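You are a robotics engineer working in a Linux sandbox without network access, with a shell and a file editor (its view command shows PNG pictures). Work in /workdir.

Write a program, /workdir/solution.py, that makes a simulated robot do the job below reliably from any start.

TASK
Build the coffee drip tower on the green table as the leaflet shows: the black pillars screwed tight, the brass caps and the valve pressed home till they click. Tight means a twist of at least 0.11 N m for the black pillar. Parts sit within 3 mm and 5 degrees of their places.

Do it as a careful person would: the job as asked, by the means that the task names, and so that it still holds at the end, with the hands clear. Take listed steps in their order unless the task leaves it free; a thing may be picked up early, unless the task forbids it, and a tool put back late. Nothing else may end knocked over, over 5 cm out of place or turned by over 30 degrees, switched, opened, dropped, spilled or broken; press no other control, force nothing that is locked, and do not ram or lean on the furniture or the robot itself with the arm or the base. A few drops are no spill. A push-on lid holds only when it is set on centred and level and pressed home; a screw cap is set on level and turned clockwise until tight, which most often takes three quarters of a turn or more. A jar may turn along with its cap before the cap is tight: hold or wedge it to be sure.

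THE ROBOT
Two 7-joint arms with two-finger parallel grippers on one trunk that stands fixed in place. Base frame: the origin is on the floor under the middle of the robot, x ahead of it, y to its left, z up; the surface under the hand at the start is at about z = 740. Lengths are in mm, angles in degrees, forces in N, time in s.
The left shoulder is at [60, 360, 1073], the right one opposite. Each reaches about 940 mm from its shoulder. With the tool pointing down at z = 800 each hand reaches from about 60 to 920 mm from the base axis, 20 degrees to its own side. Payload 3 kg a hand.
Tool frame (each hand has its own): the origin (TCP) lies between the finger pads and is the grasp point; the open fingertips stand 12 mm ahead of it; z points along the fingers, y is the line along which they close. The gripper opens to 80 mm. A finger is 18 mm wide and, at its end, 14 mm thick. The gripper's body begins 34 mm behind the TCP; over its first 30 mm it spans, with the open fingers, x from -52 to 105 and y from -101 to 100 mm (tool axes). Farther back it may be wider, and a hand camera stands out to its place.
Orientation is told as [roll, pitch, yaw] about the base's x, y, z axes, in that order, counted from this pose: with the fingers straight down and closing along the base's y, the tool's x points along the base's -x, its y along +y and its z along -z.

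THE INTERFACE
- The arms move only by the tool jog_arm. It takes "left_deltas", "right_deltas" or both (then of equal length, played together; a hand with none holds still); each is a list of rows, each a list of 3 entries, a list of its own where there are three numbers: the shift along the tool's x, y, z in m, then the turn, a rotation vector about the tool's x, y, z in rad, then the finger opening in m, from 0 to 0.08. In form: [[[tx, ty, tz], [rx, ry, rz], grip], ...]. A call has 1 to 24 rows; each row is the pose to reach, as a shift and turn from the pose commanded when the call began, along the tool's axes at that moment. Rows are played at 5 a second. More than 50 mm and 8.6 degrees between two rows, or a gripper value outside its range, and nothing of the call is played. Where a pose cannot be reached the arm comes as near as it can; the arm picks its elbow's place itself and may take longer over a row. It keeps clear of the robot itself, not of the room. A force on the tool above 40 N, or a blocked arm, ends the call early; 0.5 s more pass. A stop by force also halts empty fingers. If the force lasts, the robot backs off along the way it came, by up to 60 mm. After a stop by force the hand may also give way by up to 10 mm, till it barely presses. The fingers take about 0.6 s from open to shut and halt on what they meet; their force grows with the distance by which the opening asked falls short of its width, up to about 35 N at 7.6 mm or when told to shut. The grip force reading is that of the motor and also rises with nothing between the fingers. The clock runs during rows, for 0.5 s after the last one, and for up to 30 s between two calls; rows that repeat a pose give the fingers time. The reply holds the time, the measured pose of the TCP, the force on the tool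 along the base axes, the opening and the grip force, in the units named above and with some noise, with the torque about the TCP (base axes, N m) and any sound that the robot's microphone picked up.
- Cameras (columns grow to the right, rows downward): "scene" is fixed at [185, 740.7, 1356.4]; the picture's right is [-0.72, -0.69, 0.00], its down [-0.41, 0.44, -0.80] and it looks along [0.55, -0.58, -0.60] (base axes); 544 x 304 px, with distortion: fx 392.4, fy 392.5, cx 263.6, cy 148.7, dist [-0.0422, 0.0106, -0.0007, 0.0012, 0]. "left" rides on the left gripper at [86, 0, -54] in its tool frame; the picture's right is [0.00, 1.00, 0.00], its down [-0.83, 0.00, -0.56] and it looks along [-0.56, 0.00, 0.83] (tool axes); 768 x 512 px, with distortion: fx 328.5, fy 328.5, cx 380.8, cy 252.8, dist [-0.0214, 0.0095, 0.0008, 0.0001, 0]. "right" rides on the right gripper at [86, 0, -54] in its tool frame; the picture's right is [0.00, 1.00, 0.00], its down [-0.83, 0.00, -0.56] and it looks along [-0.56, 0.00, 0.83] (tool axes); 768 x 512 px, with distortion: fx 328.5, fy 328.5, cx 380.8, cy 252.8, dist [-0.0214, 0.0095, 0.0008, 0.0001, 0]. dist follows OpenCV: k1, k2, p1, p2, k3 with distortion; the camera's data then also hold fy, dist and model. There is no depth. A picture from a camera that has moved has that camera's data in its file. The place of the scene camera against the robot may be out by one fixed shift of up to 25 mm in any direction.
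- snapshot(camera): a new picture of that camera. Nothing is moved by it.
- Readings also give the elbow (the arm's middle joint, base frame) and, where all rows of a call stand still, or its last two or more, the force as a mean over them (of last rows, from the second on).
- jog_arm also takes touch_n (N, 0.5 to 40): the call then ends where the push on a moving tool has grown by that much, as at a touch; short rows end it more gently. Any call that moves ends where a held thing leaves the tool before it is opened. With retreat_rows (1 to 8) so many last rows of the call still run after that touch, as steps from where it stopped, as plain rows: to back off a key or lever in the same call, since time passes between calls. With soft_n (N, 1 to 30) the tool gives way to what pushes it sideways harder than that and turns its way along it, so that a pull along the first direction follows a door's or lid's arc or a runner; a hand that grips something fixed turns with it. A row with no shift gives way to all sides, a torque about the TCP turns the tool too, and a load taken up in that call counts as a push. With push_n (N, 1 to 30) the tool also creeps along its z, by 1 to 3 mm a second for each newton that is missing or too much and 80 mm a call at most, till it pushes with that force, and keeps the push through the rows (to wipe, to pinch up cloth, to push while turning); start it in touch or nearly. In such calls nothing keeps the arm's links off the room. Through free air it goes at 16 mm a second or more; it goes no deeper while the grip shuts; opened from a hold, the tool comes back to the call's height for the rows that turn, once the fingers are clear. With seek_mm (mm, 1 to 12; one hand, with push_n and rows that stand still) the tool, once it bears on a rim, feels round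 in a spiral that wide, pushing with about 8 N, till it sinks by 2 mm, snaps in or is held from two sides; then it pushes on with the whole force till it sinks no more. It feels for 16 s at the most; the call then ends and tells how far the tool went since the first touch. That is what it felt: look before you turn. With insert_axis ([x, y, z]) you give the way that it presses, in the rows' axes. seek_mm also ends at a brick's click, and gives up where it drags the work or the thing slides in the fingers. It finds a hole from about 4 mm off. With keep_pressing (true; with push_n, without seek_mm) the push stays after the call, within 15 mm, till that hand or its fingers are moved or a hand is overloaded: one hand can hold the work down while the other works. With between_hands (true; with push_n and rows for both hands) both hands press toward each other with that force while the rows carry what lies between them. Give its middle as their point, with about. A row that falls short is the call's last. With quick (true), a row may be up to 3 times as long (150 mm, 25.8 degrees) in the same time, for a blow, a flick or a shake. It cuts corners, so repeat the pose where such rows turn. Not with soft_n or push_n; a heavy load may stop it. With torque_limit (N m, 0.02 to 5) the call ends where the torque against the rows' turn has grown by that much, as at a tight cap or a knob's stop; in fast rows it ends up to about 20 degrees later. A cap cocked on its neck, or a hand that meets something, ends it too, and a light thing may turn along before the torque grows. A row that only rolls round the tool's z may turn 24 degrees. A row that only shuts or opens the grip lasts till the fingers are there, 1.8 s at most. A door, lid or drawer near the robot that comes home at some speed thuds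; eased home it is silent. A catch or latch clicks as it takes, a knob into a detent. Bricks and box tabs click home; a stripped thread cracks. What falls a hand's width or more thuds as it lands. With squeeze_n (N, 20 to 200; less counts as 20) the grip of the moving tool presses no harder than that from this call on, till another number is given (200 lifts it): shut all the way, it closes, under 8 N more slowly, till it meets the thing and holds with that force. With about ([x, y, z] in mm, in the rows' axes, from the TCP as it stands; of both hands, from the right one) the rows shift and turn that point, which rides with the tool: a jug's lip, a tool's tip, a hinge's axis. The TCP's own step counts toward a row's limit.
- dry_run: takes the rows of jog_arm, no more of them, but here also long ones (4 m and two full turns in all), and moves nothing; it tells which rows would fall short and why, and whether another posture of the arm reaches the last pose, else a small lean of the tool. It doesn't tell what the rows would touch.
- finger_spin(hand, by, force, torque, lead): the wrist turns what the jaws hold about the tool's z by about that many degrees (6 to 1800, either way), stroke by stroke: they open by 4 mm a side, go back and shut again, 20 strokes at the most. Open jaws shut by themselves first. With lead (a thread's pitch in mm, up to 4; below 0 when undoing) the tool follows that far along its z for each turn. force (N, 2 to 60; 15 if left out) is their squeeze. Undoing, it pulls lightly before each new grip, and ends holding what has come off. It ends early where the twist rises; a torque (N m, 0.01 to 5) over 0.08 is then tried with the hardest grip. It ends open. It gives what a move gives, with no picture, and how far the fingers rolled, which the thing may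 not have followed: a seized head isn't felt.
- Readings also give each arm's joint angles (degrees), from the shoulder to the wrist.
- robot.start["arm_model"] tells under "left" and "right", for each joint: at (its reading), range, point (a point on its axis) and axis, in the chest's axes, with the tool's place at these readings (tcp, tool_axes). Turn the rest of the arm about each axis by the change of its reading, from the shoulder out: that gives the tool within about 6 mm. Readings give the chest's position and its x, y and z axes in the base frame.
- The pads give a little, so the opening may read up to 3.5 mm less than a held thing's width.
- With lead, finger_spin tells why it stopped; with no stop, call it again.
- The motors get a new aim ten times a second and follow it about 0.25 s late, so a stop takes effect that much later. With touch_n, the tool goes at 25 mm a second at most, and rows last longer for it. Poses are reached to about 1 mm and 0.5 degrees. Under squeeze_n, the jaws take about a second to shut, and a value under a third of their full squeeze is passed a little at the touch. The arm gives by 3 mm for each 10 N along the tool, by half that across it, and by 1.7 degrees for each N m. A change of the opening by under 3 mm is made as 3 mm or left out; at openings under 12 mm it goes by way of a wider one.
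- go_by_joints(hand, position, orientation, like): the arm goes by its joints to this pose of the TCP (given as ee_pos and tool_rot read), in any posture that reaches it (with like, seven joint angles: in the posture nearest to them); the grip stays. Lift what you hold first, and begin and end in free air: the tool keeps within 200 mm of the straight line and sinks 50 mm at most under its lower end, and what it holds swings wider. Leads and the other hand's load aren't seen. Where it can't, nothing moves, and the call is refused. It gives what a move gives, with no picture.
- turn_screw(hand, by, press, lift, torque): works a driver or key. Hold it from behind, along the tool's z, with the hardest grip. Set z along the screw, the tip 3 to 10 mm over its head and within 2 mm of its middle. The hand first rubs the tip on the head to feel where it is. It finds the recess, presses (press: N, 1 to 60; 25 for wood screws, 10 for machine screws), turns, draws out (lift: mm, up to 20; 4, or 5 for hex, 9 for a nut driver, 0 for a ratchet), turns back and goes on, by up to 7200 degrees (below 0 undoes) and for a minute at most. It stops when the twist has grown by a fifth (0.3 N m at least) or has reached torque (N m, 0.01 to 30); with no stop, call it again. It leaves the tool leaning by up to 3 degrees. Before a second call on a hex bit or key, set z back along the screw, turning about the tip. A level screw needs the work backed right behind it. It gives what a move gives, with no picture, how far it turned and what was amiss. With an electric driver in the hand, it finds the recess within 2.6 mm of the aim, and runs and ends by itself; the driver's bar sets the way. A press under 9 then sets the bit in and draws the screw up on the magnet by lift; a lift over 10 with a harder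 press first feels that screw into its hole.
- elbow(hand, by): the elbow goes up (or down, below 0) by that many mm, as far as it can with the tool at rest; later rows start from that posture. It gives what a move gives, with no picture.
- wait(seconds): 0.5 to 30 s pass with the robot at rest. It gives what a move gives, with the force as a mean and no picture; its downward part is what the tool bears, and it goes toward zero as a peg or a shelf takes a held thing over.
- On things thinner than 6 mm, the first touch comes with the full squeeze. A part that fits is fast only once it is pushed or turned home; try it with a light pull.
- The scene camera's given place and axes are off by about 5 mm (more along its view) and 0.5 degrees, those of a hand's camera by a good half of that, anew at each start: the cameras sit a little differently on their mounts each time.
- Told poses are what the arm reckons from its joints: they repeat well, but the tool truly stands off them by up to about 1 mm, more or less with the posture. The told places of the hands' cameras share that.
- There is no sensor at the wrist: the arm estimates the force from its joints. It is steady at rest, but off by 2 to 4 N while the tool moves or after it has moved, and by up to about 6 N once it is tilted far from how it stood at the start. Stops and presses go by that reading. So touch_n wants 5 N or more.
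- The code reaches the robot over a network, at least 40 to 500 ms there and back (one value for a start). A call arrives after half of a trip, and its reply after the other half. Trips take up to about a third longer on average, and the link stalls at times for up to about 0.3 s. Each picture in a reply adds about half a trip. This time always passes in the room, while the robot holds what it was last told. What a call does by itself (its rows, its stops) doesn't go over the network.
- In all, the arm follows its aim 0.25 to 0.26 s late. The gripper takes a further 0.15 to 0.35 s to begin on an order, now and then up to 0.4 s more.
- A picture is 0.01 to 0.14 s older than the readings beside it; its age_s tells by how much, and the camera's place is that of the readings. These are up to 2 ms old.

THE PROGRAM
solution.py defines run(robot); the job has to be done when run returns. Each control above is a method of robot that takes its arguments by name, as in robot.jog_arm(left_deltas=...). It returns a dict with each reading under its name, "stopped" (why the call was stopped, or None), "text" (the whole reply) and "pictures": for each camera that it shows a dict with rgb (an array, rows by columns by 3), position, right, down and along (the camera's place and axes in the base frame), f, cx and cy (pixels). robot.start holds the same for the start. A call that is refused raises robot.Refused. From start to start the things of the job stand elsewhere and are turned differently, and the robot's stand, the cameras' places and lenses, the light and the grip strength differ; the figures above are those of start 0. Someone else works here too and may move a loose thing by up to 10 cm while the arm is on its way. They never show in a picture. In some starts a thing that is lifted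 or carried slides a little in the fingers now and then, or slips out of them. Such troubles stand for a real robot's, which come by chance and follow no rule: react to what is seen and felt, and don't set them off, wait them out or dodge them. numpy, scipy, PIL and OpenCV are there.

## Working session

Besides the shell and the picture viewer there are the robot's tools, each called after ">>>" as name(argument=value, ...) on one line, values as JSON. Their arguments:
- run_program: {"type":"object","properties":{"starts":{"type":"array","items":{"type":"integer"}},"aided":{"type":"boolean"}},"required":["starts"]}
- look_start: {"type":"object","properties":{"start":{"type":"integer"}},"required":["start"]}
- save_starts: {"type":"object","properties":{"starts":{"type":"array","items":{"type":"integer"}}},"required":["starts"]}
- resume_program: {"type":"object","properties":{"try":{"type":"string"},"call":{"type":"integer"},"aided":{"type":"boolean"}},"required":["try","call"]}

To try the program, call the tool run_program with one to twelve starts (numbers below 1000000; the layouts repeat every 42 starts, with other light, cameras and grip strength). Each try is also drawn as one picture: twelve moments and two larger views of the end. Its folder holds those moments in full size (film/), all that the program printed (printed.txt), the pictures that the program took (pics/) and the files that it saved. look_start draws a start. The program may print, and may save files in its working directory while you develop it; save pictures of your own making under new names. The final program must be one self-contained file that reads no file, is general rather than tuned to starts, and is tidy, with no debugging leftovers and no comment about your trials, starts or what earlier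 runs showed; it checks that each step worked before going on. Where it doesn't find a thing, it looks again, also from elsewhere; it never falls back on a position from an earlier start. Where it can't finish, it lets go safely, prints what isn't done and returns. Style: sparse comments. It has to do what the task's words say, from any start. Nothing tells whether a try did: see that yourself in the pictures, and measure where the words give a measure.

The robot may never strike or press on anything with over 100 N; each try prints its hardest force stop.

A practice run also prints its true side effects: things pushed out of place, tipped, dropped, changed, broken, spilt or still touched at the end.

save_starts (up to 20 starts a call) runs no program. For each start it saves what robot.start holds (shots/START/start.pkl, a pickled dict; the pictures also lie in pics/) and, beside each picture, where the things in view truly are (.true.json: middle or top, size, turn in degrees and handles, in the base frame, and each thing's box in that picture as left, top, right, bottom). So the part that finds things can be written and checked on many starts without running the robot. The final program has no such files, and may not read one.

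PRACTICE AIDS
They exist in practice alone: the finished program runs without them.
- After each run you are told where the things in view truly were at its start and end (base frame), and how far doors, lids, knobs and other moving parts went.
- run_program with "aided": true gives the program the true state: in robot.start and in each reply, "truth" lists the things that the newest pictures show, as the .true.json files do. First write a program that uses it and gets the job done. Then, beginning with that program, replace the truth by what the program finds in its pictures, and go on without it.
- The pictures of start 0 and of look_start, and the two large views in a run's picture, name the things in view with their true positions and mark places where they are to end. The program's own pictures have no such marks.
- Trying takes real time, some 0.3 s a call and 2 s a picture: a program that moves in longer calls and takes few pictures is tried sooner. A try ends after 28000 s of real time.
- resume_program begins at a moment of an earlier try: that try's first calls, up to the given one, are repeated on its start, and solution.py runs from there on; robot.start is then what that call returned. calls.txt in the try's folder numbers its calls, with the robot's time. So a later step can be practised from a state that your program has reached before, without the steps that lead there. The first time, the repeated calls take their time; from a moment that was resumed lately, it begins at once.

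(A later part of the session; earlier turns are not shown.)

>>> run_program(starts=[10,14,17,35,34,15,4,24,37,30], aided=true)

```text
start 10: the program ran to its end; ended at 45 s after 30 calls; force stops 0; side effects: none; picture: runs/022_start10/film.png
truly, at the start (base frame, mm): beech pillar middle [794.0, -140.0, 811.0], turned -95.0 degrees; beech pillar middle [789.0, -195.0, 811.0], turned -95.0 degrees; beech pillar middle [784.0, -249.0, 811.0], turned -95.0 degrees; walnut ring middle [623.0, 255.0, 745.0], turned -84.0 degrees; walnut ring middle [793.0, 240.0, 745.0], turned -109.0 degrees; amber carafe middle [537.0, 381.0, 774.0], turned 169.0 degrees; grounds glass middle [717.0, 402.0, 774.0], turned 161.0 degrees; blue drip tank middle [825.0, 402.0, 779.0], turned -137.0 degrees; stem filter middle [927.0, -183.0, 766.0], turned -55.0 degrees; drip spreader middle [870.0, -25.0, 748.0], turned -51.0 degrees; tank cover middle [496.0, 81.0, 748.0], turned 130.0 degrees; black pillar middle [724.0, -134.0, 814.0], turned -95.0 degrees; brass cap middle [858.0, 52.0, 748.0], turned 76.0 degrees; black pillar middle [719.0, -189.0, 814.0], turned -95.0 degrees; brass cap middle [547.0, -216.0, 748.0], turned -74.0 degrees; black pillar middle [715.0, -244.0, 814.0], turned -95.0 degrees
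truly, at the end (base frame, mm): beech pillar middle [794.0, -140.0, 811.0], turned -95.0 degrees; beech pillar middle [789.0, -195.0, 811.0], turned -95.0 degrees; beech pillar middle [784.0, -249.0, 811.0], turned -95.0 degrees; walnut ring middle [623.0, 255.0, 745.0], turned -84.0 degrees; walnut ring middle [793.0, 240.0, 745.0], turned -109.0 degrees; amber carafe middle [537.0, 381.0, 774.0], turned 169.0 degrees; grounds glass middle [717.0, 402.0, 774.0], turned 161.0 degrees; blue drip tank middle [825.0, 402.0, 779.0], turned -137.0 degrees; stem filter middle [927.0, -183.0, 766.0], turned -55.0 degrees; drip spreader middle [870.0, -25.0, 748.0], turned -51.0 degrees; tank cover middle [496.0, 81.0, 748.0], turned 130.0 degrees; black pillar middle [724.0, -134.0, 814.0], turned -95.0 degrees; brass cap middle [858.0, 52.0, 748.0], turned 76.0 degrees; black pillar middle [719.0, -189.0, 814.0], turned -95.0 degrees; brass cap middle [547.0, -216.0, 748.0], turned -74.0 degrees; black pillar middle [715.0, -244.0, 814.0], turned -95.0 degrees
left [-2.61  1.82 -3.12] [0.06 0.63 0.05] [680.    59.68]
right [-3.46 -2.12  3.84] [-0.24  0.06  0.05] [680.14  59.48]
== checkpoint 00 clock 44.4

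start 14: the program ran to its end; ended at 46 s after 30 calls; force stops 0; side effects: none; picture: runs/022_start14/film.png
truly, at the start (base frame, mm): beech pillar middle [800.0, -40.0, 811.0], turned -90.0 degrees; beech pillar middle [800.0, -95.0, 811.0], turned -90.0 degrees; beech pillar middle [800.0, -150.0, 811.0], turned -90.0 degrees; walnut ring middle [676.0, 293.0, 745.0], turned -64.0 degrees; walnut ring middle [850.0, 323.0, 745.0], turned -95.0 degrees; amber carafe middle [597.0, 466.0, 774.0], turned 127.0 degrees; grounds glass middle [712.0, 467.0, 774.0], turned 127.0 degrees; blue drip tank middle [804.0, 454.0, 779.0], turned 76.0 degrees; stem filter middle [592.0, -24.0, 766.0], turned 13.0 degrees; drip spreader middle [873.0, 118.0, 748.0], turned 4.0 degrees; tank cover middle [882.0, -179.0, 748.0], turned -168.0 degrees; black pillar middle [730.0, -40.0, 814.0], turned -90.0 degrees; brass cap middle [608.0, 55.0, 748.0], turned -178.0 degrees; black pillar middle [730.0, -95.0, 814.0], turned -90.0 degrees; brass cap middle [648.0, -253.0, 748.0], turned -137.0 degrees; black pillar middle [730.0, -150.0, 814.0], turned -90.0 degrees
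truly, at the end (base frame, mm): beech pillar middle [800.0, -40.0, 811.0], turned -90.0 degrees; beech pillar middle [800.0, -95.0, 811.0], turned -90.0 degrees; beech pillar middle [800.0, -150.0, 811.0], turned -90.0 degrees; walnut ring middle [676.0, 293.0, 745.0], turned -64.0 degrees; walnut ring middle [850.0, 323.0, 745.0], turned -95.0 degrees; amber carafe middle [597.0, 466.0, 774.0], turned 127.0 degrees; grounds glass middle [712.0, 467.0, 774.0], turned 127.0 degrees; blue drip tank middle [804.0, 454.0, 779.0], turned 76.0 degrees; stem filter middle [592.0, -24.0, 766.0], turned 13.0 degrees; drip spreader middle [873.0, 118.0, 748.0], turned 4.0 degrees; tank cover middle [882.0, -179.0, 748.0], turned -168.0 degrees; black pillar middle [730.0, -40.0, 814.0], turned -90.0 degrees; brass cap middle [608.0, 55.0, 748.0], turned -178.0 degrees; black pillar middle [730.0, -95.0, 814.0], turned -90.0 degrees; brass cap middle [648.0, -253.0, 748.0], turned -137.0 degrees; black pillar middle [730.0, -150.0, 814.0], turned -90.0 degrees
left [ 2.2   5.51 -1.03] [-0.06 -0.18 -0.34] [729.98 108.18]
right [ 0.98  1.84 -1.92] [-0.06  0.09 -0.21] [730.19 108.94]
== checkpoint 00 clock 45.4

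start 17: the program ran to its end; ended at 50 s after 30 calls; force stops 0; side effects: none; picture: runs/022_start17/film.png
truly, at the start (base frame, mm): beech pillar middle [707.0, -223.0, 811.0], turned -90.0 degrees; beech pillar middle [707.0, -278.0, 811.0], turned -90.0 degrees; beech pillar middle [707.0, -333.0, 811.0], turned -90.0 degrees; walnut ring middle [467.0, 158.0, 745.0], turned -110.0 degrees; walnut ring middle [755.0, 158.0, 745.0], turned -101.0 degrees; amber carafe middle [617.0, 131.0, 774.0], turned 16.0 degrees; grounds glass middle [607.0, 289.0, 774.0], turned 99.0 degrees; blue drip tank middle [788.0, 310.0, 779.0], turned 87.0 degrees; stem filter middle [487.0, -17.0, 766.0], turned -16.0 degrees; drip spreader middle [789.0, -290.0, 748.0], turned 168.0 degrees; tank cover middle [765.0, -71.0, 748.0], turned -87.0 degrees; black pillar middle [637.0, -223.0, 814.0], turned -90.0 degrees; brass cap middle [482.0, -291.0, 748.0], turned 173.0 degrees; black pillar middle [637.0, -278.0, 814.0], turned -90.0 degrees; brass cap middle [588.0, -443.0, 748.0], turned 128.0 degrees; black pillar middle [637.0, -333.0, 814.0], turned -90.0 degrees
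truly, at the end (base frame, mm): beech pillar middle [707.0, -223.0, 811.0], turned -90.0 degrees; beech pillar middle [707.0, -278.0, 811.0], turned -90.0 degrees; beech pillar middle [707.0, -333.0, 811.0], turned -90.0 degrees; walnut ring middle [467.0, 158.0, 745.0], turned -110.0 degrees; walnut ring middle [755.0, 158.0, 745.0], turned -101.0 degrees; amber carafe middle [617.0, 131.0, 774.0], turned 16.0 degrees; grounds glass middle [607.0, 289.0, 774.0], turned 99.0 degrees; blue drip tank middle [788.0, 310.0, 779.0], turned 87.0 degrees; stem filter middle [487.0, -17.0, 766.0], turned -16.0 degrees; drip spreader middle [789.0, -290.0, 748.0], turned 168.0 degrees; tank cover middle [765.0, -71.0, 748.0], turned -87.0 degrees; black pillar middle [637.0, -223.0, 814.0], turned -90.0 degrees; brass cap middle [482.0, -291.0, 748.0], turned 173.0 degrees; black pillar middle [637.0, -278.0, 814.0], turned -90.0 degrees; brass cap middle [588.0, -443.0, 748.0], turned 128.0 degrees; black pillar middle [637.0, -333.0, 814.0], turned -90.0 degrees
left [-0.47 -1.12  2.37] [0.1  0.27 0.22] [629.6  -39.44]
right [ 0.95  0.1  -2.04] [-0.34  0.06 -0.06] [630.19 -39.99]
== checkpoint 00 clock 49.6

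start 35: the program ran to its end; ended at 46 s after 30 calls; force stops 0; side effects: none; picture: runs/022_start35/film.png
truly, at the start (base frame, mm): beech pillar middle [686.0, -122.0, 811.0], turned -87.0 degrees; beech pillar middle [688.0, -177.0, 811.0], turned -87.0 degrees; beech pillar middle [691.0, -232.0, 811.0], turned -87.0 degrees; walnut ring middle [543.0, 197.0, 745.0], turned -165.0 degrees; walnut ring middle [735.0, 199.0, 745.0], turned -67.0 degrees; amber carafe middle [493.0, 361.0, 774.0], turned 60.0 degrees; grounds glass middle [613.0, 335.0, 774.0], turned -62.0 degrees; blue drip tank middle [791.0, 358.0, 779.0], turned -91.0 degrees; stem filter middle [796.0, -193.0, 766.0], turned 71.0 degrees; drip spreader middle [873.0, -135.0, 748.0], turned -118.0 degrees; tank cover middle [772.0, 29.0, 748.0], turned 23.0 degrees; black pillar middle [616.0, -125.0, 814.0], turned -87.0 degrees; brass cap middle [537.0, -375.0, 748.0], turned 72.0 degrees; black pillar middle [618.0, -180.0, 814.0], turned -87.0 degrees; brass cap middle [756.0, -89.0, 748.0], turned 95.0 degrees; black pillar middle [621.0, -235.0, 814.0], turned -87.0 degrees
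truly, at the end (base frame, mm): beech pillar middle [686.0, -122.0, 811.0], turned -87.0 degrees; beech pillar middle [688.0, -177.0, 811.0], turned -87.0 degrees; beech pillar middle [691.0, -232.0, 811.0], turned -87.0 degrees; walnut ring middle [543.0, 197.0, 745.0], turned -165.0 degrees; walnut ring middle [735.0, 199.0, 745.0], turned -67.0 degrees; amber carafe middle [493.0, 361.0, 774.0], turned 60.0 degrees; grounds glass middle [613.0, 335.0, 774.0], turned -62.0 degrees; blue drip tank middle [791.0, 358.0, 779.0], turned -91.0 degrees; stem filter middle [796.0, -193.0, 766.0], turned 71.0 degrees; drip spreader middle [873.0, -135.0, 748.0], turned -118.0 degrees; tank cover middle [772.0, 29.0, 748.0], turned 23.0 degrees; black pillar middle [616.0, -125.0, 814.0], turned -87.0 degrees; brass cap middle [537.0, -375.0, 748.0], turned 72.0 degrees; black pillar middle [618.0, -180.0, 814.0], turned -87.0 degrees; brass cap middle [756.0, -89.0, 748.0], turned 95.0 degrees; black pillar middle [621.0, -235.0, 814.0], turned -87.0 degrees
left [-2.07  0.92  1.64] [ 0.11  0.55 -0.05] [629.68  10.23]
right [-2.01  0.71 -2.5 ] [ 0.28 -0.12  0.02] [629.29  10.83]
== checkpoint 00 clock 45.8

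start 34: the program ran to its end; ended at 46 s after 30 calls; force stops 0; side effects: none; picture: runs/022_start34/film.png
truly, at the start (base frame, mm): beech pillar middle [731.0, -201.0, 811.0], turned -101.0 degrees; beech pillar middle [720.0, -255.0, 811.0], turned -101.0 degrees; beech pillar middle [709.0, -309.0, 811.0], turned -101.0 degrees; walnut ring middle [412.0, 210.0, 745.0], turned 30.0 degrees; walnut ring middle [709.0, 193.0, 745.0], turned 4.0 degrees; amber carafe middle [436.0, 379.0, 774.0], turned -165.0 degrees; grounds glass middle [577.0, 243.0, 774.0], turned 164.0 degrees; blue drip tank middle [704.0, 341.0, 779.0], turned -49.0 degrees; stem filter middle [750.0, -51.0, 766.0], turned 177.0 degrees; drip spreader middle [869.0, -94.0, 748.0], turned 60.0 degrees; tank cover middle [711.0, 39.0, 748.0], turned -126.0 degrees; black pillar middle [662.0, -187.0, 814.0], turned -101.0 degrees; brass cap middle [794.0, -197.0, 748.0], turned -12.0 degrees; black pillar middle [651.0, -241.0, 814.0], turned -101.0 degrees; brass cap middle [547.0, 117.0, 748.0], turned -134.0 degrees; black pillar middle [640.0, -295.0, 814.0], turned -101.0 degrees
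truly, at the end (base frame, mm): beech pillar middle [731.0, -201.0, 811.0], turned -101.0 degrees; beech pillar middle [720.0, -255.0, 811.0], turned -101.0 degrees; beech pillar middle [709.0, -309.0, 811.0], turned -101.0 degrees; walnut ring middle [412.0, 210.0, 745.0], turned 30.0 degrees; walnut ring middle [709.0, 193.0, 745.0], turned 4.0 degrees; amber carafe middle [436.0, 379.0, 774.0], turned -165.0 degrees; grounds glass middle [577.0, 243.0, 774.0], turned 164.0 degrees; blue drip tank middle [704.0, 341.0, 779.0], turned -49.0 degrees; stem filter middle [750.0, -51.0, 766.0], turned 177.0 degrees; tank cover middle [711.0, 39.0, 748.0], turned -126.0 degrees; black pillar middle [662.0, -187.0, 814.0], turned -101.0 degrees; brass cap middle [794.0, -197.0, 748.0], turned -12.0 degrees; black pillar middle [651.0, -241.0, 814.0], turned -101.0 degrees; brass cap middle [547.0, 117.0, 748.0], turned -134.0 degrees; black pillar middle [640.0, -295.0, 814.0], turned -101.0 degrees; brass cap middle [555.0, -207.0, 748.0], turned -34.0 degrees
left [-1.72  0.79 -0.08] [-0.27 -0.12 -0.23] [580.22  10.29]
right [-0.25  1.32  0.73] [0.07 0.32 0.05] [579.32  10.62]
== checkpoint 00 clock 45.8

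start 15: the program ran to its end; ended at 54 s after 30 calls; force stops 0; side effects: none; picture: runs/022_start15/film.png
truly, at the start (base frame, mm): beech pillar middle [616.0, 39.0, 811.0], turned -98.0 degrees; beech pillar middle [608.0, -15.0, 811.0], turned -98.0 degrees; beech pillar middle [600.0, -69.0, 811.0], turned -98.0 degrees; walnut ring middle [482.0, 390.0, 745.0], turned -109.0 degrees; walnut ring middle [689.0, 386.0, 745.0], turned -98.0 degrees; amber carafe middle [461.0, 544.0, 774.0], turned 158.0 degrees; grounds glass middle [578.0, 571.0, 774.0], turned -60.0 degrees; blue drip tank middle [744.0, 536.0, 779.0], turned 63.0 degrees; stem filter middle [907.0, 127.0, 766.0], turned 128.0 degrees; drip spreader middle [761.0, -96.0, 748.0], turned 172.0 degrees; tank cover middle [722.0, 174.0, 748.0], turned 26.0 degrees; black pillar middle [547.0, 50.0, 814.0], turned -98.0 degrees; brass cap middle [436.0, 9.0, 748.0], turned 139.0 degrees; black pillar middle [539.0, -5.0, 814.0], turned -98.0 degrees; brass cap middle [431.0, 256.0, 748.0], turned 68.0 degrees; black pillar middle [531.0, -59.0, 814.0], turned -98.0 degrees
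truly, at the end (base frame, mm): beech pillar middle [616.0, 39.0, 811.0], turned -98.0 degrees; beech pillar middle [608.0, -15.0, 811.0], turned -98.0 degrees; beech pillar middle [600.0, -69.0, 811.0], turned -98.0 degrees; walnut ring middle [482.0, 390.0, 745.0], turned -109.0 degrees; walnut ring middle [689.0, 386.0, 745.0], turned -98.0 degrees; amber carafe middle [461.0, 544.0, 774.0], turned 158.0 degrees; grounds glass middle [578.0, 571.0, 774.0], turned -60.0 degrees; blue drip tank middle [744.0, 536.0, 779.0], turned 63.0 degrees; stem filter middle [907.0, 127.0, 766.0], turned 128.0 degrees; tank cover middle [722.0, 174.0, 748.0], turned 26.0 degrees; black pillar middle [547.0, 50.0, 814.0], turned -98.0 degrees; brass cap middle [436.0, 9.0, 748.0], turned 139.0 degrees; black pillar middle [539.0, -5.0, 814.0], turned -98.0 degrees; brass cap middle [431.0, 256.0, 748.0], turned 68.0 degrees; black pillar middle [531.0, -59.0, 814.0], turned -98.0 degrees; brass cap middle [459.0, 127.0, 748.0], turned 118.0 degrees
left [-0.36 -0.57 -2.21] [0.01 0.04 0.01] [579.49 209.66]
right [ 0.87 -0.66  1.8 ] [-0.01  0.2   0.58] [578.59 210.61]
== checkpoint 00 clock 53.1

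start 4: the program ran to its end; ended at 46 s after 30 calls; force stops 0; side effects: none; picture: runs/022_start4/film.png
truly, at the start (base frame, mm): beech pillar middle [621.0, -132.0, 811.0], turned -95.0 degrees; beech pillar middle [616.0, -186.0, 811.0], turned -95.0 degrees; beech pillar middle [612.0, -241.0, 811.0], turned -95.0 degrees; walnut ring middle [613.0, 200.0, 745.0], turned -85.0 degrees; walnut ring middle [755.0, 193.0, 745.0], turned -97.0 degrees; amber carafe middle [506.0, 387.0, 774.0], turned 102.0 degrees; grounds glass middle [648.0, 363.0, 774.0], turned -151.0 degrees; blue drip tank middle [767.0, 323.0, 779.0], turned 94.0 degrees; stem filter middle [850.0, -80.0, 766.0], turned 3.0 degrees; drip spreader middle [784.0, -304.0, 748.0], turned -72.0 degrees; tank cover middle [492.0, 195.0, 748.0], turned 73.0 degrees; black pillar middle [551.0, -126.0, 814.0], turned -95.0 degrees; brass cap middle [630.0, -383.0, 748.0], turned -5.0 degrees; black pillar middle [546.0, -181.0, 814.0], turned -95.0 degrees; brass cap middle [748.0, -191.0, 748.0], turned -156.0 degrees; black pillar middle [542.0, -236.0, 814.0], turned -95.0 degrees
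truly, at the end (base frame, mm): beech pillar middle [621.0, -132.0, 811.0], turned -95.0 degrees; beech pillar middle [616.0, -186.0, 811.0], turned -95.0 degrees; beech pillar middle [612.0, -241.0, 811.0], turned -95.0 degrees; walnut ring middle [613.0, 200.0, 745.0], turned -85.0 degrees; walnut ring middle [755.0, 193.0, 745.0], turned -97.0 degrees; amber carafe middle [506.0, 387.0, 774.0], turned 102.0 degrees; grounds glass middle [648.0, 363.0, 774.0], turned -151.0 degrees; blue drip tank middle [767.0, 323.0, 779.0], turned 94.0 degrees; stem filter middle [850.0, -80.0, 766.0], turned 3.0 degrees; drip spreader middle [784.0, -304.0, 748.0], turned -72.0 degrees; tank cover middle [492.0, 195.0, 748.0], turned 73.0 degrees; black pillar middle [551.0, -126.0, 814.0], turned -95.0 degrees; brass cap middle [630.0, -383.0, 748.0], turned -5.0 degrees; black pillar middle [546.0, -181.0, 814.0], turned -95.0 degrees; brass cap middle [748.0, -191.0, 748.0], turned -156.0 degrees; black pillar middle [542.0, -236.0, 814.0], turned -95.0 degrees
left [-0.48  2.44  6.77] [0.   0.09 0.02] [630.66  10.61]
right [ 2.44  1.65 -3.13] [-0.14  0.5  -0.14] [630.48   9.97]
== checkpoint 00 clock 46.0

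start 24: the program ran to its end; ended at 55 s after 30 calls; force stops 0; side effects: none; picture: runs/022_start24/film.png
truly, at the start (base frame, mm): beech pillar middle [759.0, -103.0, 811.0], turned -92.0 degrees; beech pillar middle [757.0, -158.0, 811.0], turned -92.0 degrees; beech pillar middle [755.0, -213.0, 811.0], turned -92.0 degrees; walnut ring middle [506.0, 180.0, 745.0], turned 83.0 degrees; walnut ring middle [701.0, 240.0, 745.0], turned 135.0 degrees; amber carafe middle [628.0, 402.0, 774.0], turned 124.0 degrees; grounds glass middle [841.0, 214.0, 774.0], turned 29.0 degrees; blue drip tank middle [755.0, 387.0, 779.0], turned 45.0 degrees; stem filter middle [543.0, -3.0, 766.0], turned 138.0 degrees; drip spreader middle [921.0, -207.0, 748.0], turned 49.0 degrees; tank cover middle [820.0, 61.0, 748.0], turned 64.0 degrees; black pillar middle [689.0, -100.0, 814.0], turned -92.0 degrees; brass cap middle [532.0, -99.0, 748.0], turned 60.0 degrees; black pillar middle [687.0, -155.0, 814.0], turned -92.0 degrees; brass cap middle [574.0, -92.0, 748.0], turned -148.0 degrees; black pillar middle [685.0, -210.0, 814.0], turned -92.0 degrees
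truly, at the end (base frame, mm): beech pillar middle [759.0, -103.0, 811.0], turned -92.0 degrees; beech pillar middle [757.0, -158.0, 811.0], turned -92.0 degrees; beech pillar middle [755.0, -213.0, 811.0], turned -92.0 degrees; walnut ring middle [506.0, 180.0, 745.0], turned 83.0 degrees; walnut ring middle [701.0, 240.0, 745.0], turned 135.0 degrees; amber carafe middle [628.0, 402.0, 774.0], turned 124.0 degrees; grounds glass middle [841.0, 214.0, 774.0], turned 29.0 degrees; blue drip tank middle [755.0, 387.0, 779.0], turned 45.0 degrees; stem filter middle [543.0, -3.0, 766.0], turned 138.0 degrees; drip spreader middle [921.0, -207.0, 748.0], turned 49.0 degrees; tank cover middle [820.0, 61.0, 748.0], turned 64.0 degrees; black pillar middle [689.0, -100.0, 814.0], turned -92.0 degrees; brass cap middle [532.0, -99.0, 748.0], turned 60.0 degrees; black pillar middle [687.0, -155.0, 814.0], turned -92.0 degrees; brass cap middle [574.0, -92.0, 748.0], turned -148.0 degrees; black pillar middle [685.0, -210.0, 814.0], turned -92.0 degrees
left [ 0.78  1.76 -1.04] [-0.17 -0.11 -0.04] [679.28  59.51]
right [-1.04 -0.7  -2.44] [-0.47  0.03 -0.3 ] [679.38  59.61]
== checkpoint 00 clock 54.0

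start 37: the program ran to its end; ended at 44 s after 30 calls; force stops 0; side effects: none; picture: runs/022_start37/film.png
truly, at the start (base frame, mm): beech pillar middle [666.0, -123.0, 811.0], turned -91.0 degrees; beech pillar middle [665.0, -178.0, 811.0], turned -91.0 degrees; beech pillar middle [663.0, -233.0, 811.0], turned -91.0 degrees; walnut ring middle [560.0, 179.0, 745.0], turned -95.0 degrees; walnut ring middle [705.0, 193.0, 745.0], turned -97.0 degrees; amber carafe middle [430.0, 315.0, 774.0], turned -13.0 degrees; grounds glass middle [579.0, 348.0, 774.0], turned -178.0 degrees; blue drip tank middle [674.0, 331.0, 779.0], turned 51.0 degrees; stem filter middle [845.0, -121.0, 766.0], turned 8.0 degrees; drip spreader middle [760.0, -90.0, 748.0], turned 40.0 degrees; tank cover middle [414.0, 175.0, 748.0], turned 131.0 degrees; black pillar middle [596.0, -122.0, 814.0], turned -91.0 degrees; brass cap middle [565.0, 149.0, 758.0], turned 76.0 degrees; black pillar middle [595.0, -177.0, 814.0], turned -91.0 degrees; brass cap middle [459.0, -132.0, 748.0], turned 170.0 degrees; black pillar middle [593.0, -232.0, 814.0], turned -91.0 degrees
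truly, at the end (base frame, mm): beech pillar middle [666.0, -123.0, 811.0], turned -91.0 degrees; beech pillar middle [665.0, -178.0, 811.0], turned -91.0 degrees; beech pillar middle [663.0, -233.0, 811.0], turned -91.0 degrees; walnut ring middle [560.0, 179.0, 745.0], turned -95.0 degrees; walnut ring middle [705.0, 193.0, 745.0], turned -97.0 degrees; amber carafe middle [430.0, 315.0, 774.0], turned -13.0 degrees; grounds glass middle [579.0, 348.0, 774.0], turned -178.0 degrees; blue drip tank middle [674.0, 331.0, 779.0], turned 51.0 degrees; stem filter middle [845.0, -121.0, 766.0], turned 8.0 degrees; drip spreader middle [760.0, -90.0, 748.0], turned 40.0 degrees; tank cover middle [414.0, 175.0, 748.0], turned 131.0 degrees; black pillar middle [596.0, -122.0, 814.0], turned -91.0 degrees; brass cap middle [565.0, 149.0, 758.0], turned 76.0 degrees; black pillar middle [595.0, -177.0, 814.0], turned -91.0 degrees; brass cap middle [459.0, -132.0, 748.0], turned 170.0 degrees; black pillar middle [593.0, -232.0, 814.0], turned -91.0 degrees
left [-4.15 -3.05  0.25] [-0.14  0.41  0.43] [578.43   9.76]
right [-2.4   3.06 -7.61] [-0.24 -0.   -0.36] [580.21   9.55]
== checkpoint 00 clock 44.2

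start 30: the program ran to its end; ended at 50 s after 30 calls; force stops 0; side effects: none; picture: runs/022_start30/film.png
truly, at the start (base frame, mm): beech pillar middle [750.0, -90.0, 811.0], turned -90.0 degrees; beech pillar middle [750.0, -145.0, 811.0], turned -90.0 degrees; beech pillar middle [750.0, -200.0, 811.0], turned -90.0 degrees; walnut ring middle [595.0, 258.0, 745.0], turned -99.0 degrees; walnut ring middle [760.0, 267.0, 745.0], turned -84.0 degrees; amber carafe middle [582.0, 385.0, 774.0], turned -98.0 degrees; grounds glass middle [478.0, 133.0, 774.0], turned 152.0 degrees; blue drip tank middle [696.0, 390.0, 779.0], turned -153.0 degrees; stem filter middle [896.0, -42.0, 766.0], turned 127.0 degrees; drip spreader middle [825.0, -166.0, 748.0], turned 7.0 degrees; tank cover middle [847.0, 74.0, 748.0], turned 38.0 degrees; black pillar middle [680.0, -90.0, 814.0], turned -90.0 degrees; brass cap middle [562.0, -133.0, 748.0], turned 120.0 degrees; black pillar middle [680.0, -145.0, 814.0], turned -90.0 degrees; brass cap middle [895.0, -131.0, 748.0], turned -100.0 degrees; black pillar middle [680.0, -200.0, 814.0], turned -90.0 degrees
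truly, at the end (base frame, mm): beech pillar middle [750.0, -90.0, 811.0], turned -90.0 degrees; beech pillar middle [750.0, -145.0, 811.0], turned -90.0 degrees; beech pillar middle [750.0, -200.0, 811.0], turned -90.0 degrees; walnut ring middle [595.0, 258.0, 745.0], turned -99.0 degrees; walnut ring middle [760.0, 267.0, 745.0], turned -84.0 degrees; amber carafe middle [582.0, 385.0, 774.0], turned -98.0 degrees; grounds glass middle [478.0, 133.0, 774.0], turned 152.0 degrees; blue drip tank middle [696.0, 390.0, 779.0], turned -153.0 degrees; stem filter middle [896.0, -42.0, 766.0], turned 127.0 degrees; drip spreader middle [825.0, -166.0, 748.0], turned 7.0 degrees; tank cover middle [847.0, 74.0, 748.0], turned 38.0 degrees; black pillar middle [680.0, -90.0, 814.0], turned -90.0 degrees; brass cap middle [562.0, -133.0, 748.0], turned 120.0 degrees; black pillar middle [680.0, -145.0, 814.0], turned -90.0 degrees; brass cap middle [895.0, -131.0, 748.0], turned -100.0 degrees; black pillar middle [680.0, -200.0, 814.0], turned -90.0 degrees
left [2.   0.42 1.08] [-0.18  0.16 -0.07] [679.72  60.33]
right [ 0.46  1.48 -2.28] [-0.09  0.15  0.01] [680.55  59.86]
== checkpoint 00 clock 49.6
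```

```bash
cd /workdir && wc -l src/*.py exp/*.py && cat mk.sh dev.py cp.py truth.py
```

```text
   91 src/10_head.py
  270 src/20_vision.py
   76 src/25_parts.py
   98 src/27_finding.py
   95 src/28_reach.py
   78 src/30_arm.py
   94 src/40_plan.py
  301 src/50_job.py
   17 exp/e1.py
   20 exp/e2.py
   25 exp/e3.py
    9 exp/e4.py
    6 exp/e5.py
    5 exp/e6.py
   32 exp/hooks.py
   11 exp/known0.py
    1 exp/state.py
   41 exp/util.py
 1270 total
#!/bin/bash
# mk.sh [experiment.py]: build solution.py
cd /workdir; cat src/*.py "$@" > solution.py; python3 -m py_compile solution.py
import glob,json,os,sys,pickle,time
sys.path.append("/workdir")
exec(''.join(open(f).read() for f in sorted(glob.glob('/workdir/src/*.py'))))
np.set_printoptions(precision=2,suppress=True,linewidth=170)
def fix_of(c): return Pose(c[:3],Rotation.from_rotvec(c[3:]).as_matrix())
def load(f,fix=None,gap=80):
    f=f[:-4] if f.endswith('.png') else f
    d=json.load(open(f+'.json')); d['rgb']=cv2.imread(f+'.png')[...,::-1]
    v=View(d,gap,fix or Pose(np.zeros(3))); v.name=f; return v
def L0(run,n):
    f=glob.glob(f'/workdir/runs/{run}_start0/pics/{n}_*.png')[0]; h='left' if 'left' in f else 'right'
    return load(f,fix_of(np.load(f'/workdir/tmp/cal0_{h}.npy')))
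def show(view,outline,pose,size=360,hidden=None,pad=12,text=''):
    _,px,n=trace(view,outline,pose,hidden)
    if not len(px): px=view.project(pose.p[None])
    c=(px.min(0)+px.max(0))/2; w=(px.max(0)-px.min(0)).max()+2*pad; s=size/w
    M=np.array([[-s,0,size/2+s*c[0]],[0,-s,size/2+s*c[1]]])
    im=cv2.warpAffine(np.ascontiguousarray(view.rgb[...,::-1]),M,(size,size),flags=cv2.INTER_CUBIC)
    for p in px@M[:,:2].T+M[:,2]: cv2.circle(im,(int(p[0]*8),int(p[1]*8)),8,(255,0,255),-1,cv2.LINE_AA,3)
    cv2.putText(im,text,(3,12),0,0.42,(0,0,255),1)
    return im
def sheet(ims,cols,out='/workdir/tmp/m.png'):
    ims=list(ims); H=max(i.shape[0] for i in ims);W=max(i.shape[1] for i in ims)
    ims=[cv2.copyMakeBorder(i,0,H-i.shape[0],0,W-i.shape[1],0) for i in ims]
    while len(ims)%cols: ims.append(np.zeros_like(ims[0]))
    cv2.imwrite(out,np.vstack([np.hstack(ims[i:i+cols]) for i in range(0,len(ims),cols)]))
import sys,pickle,glob,zlib,base64
d=glob.glob(f'/workdir/runs/{sys.argv[1]}_*')[0]
clock,state=pickle.load(open(f'{d}/cp_{sys.argv[2]}.pkl','rb'))
open('/workdir/exp/state.py','w').write('STATE=pickle.loads(zlib.decompress(base64.b64decode(%r)))\n'%base64.b64encode(zlib.compress(pickle.dumps(state))))
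L=[l.split() for l in open(d+'/calls.txt')]
print(d.split('/')[-1],min(L,key=lambda l:abs(float(l[1])-clock)),clock)
import json,glob,pickle,numpy as np
def truth(i):
    T={}
    for f in glob.glob(f'/workdir/shots/{i%42}/pics/*.true.json'):
        for t in json.load(open(f))['things']: T[(t['name'],tuple(t['centre']))]=t
    return list(T.values())
```

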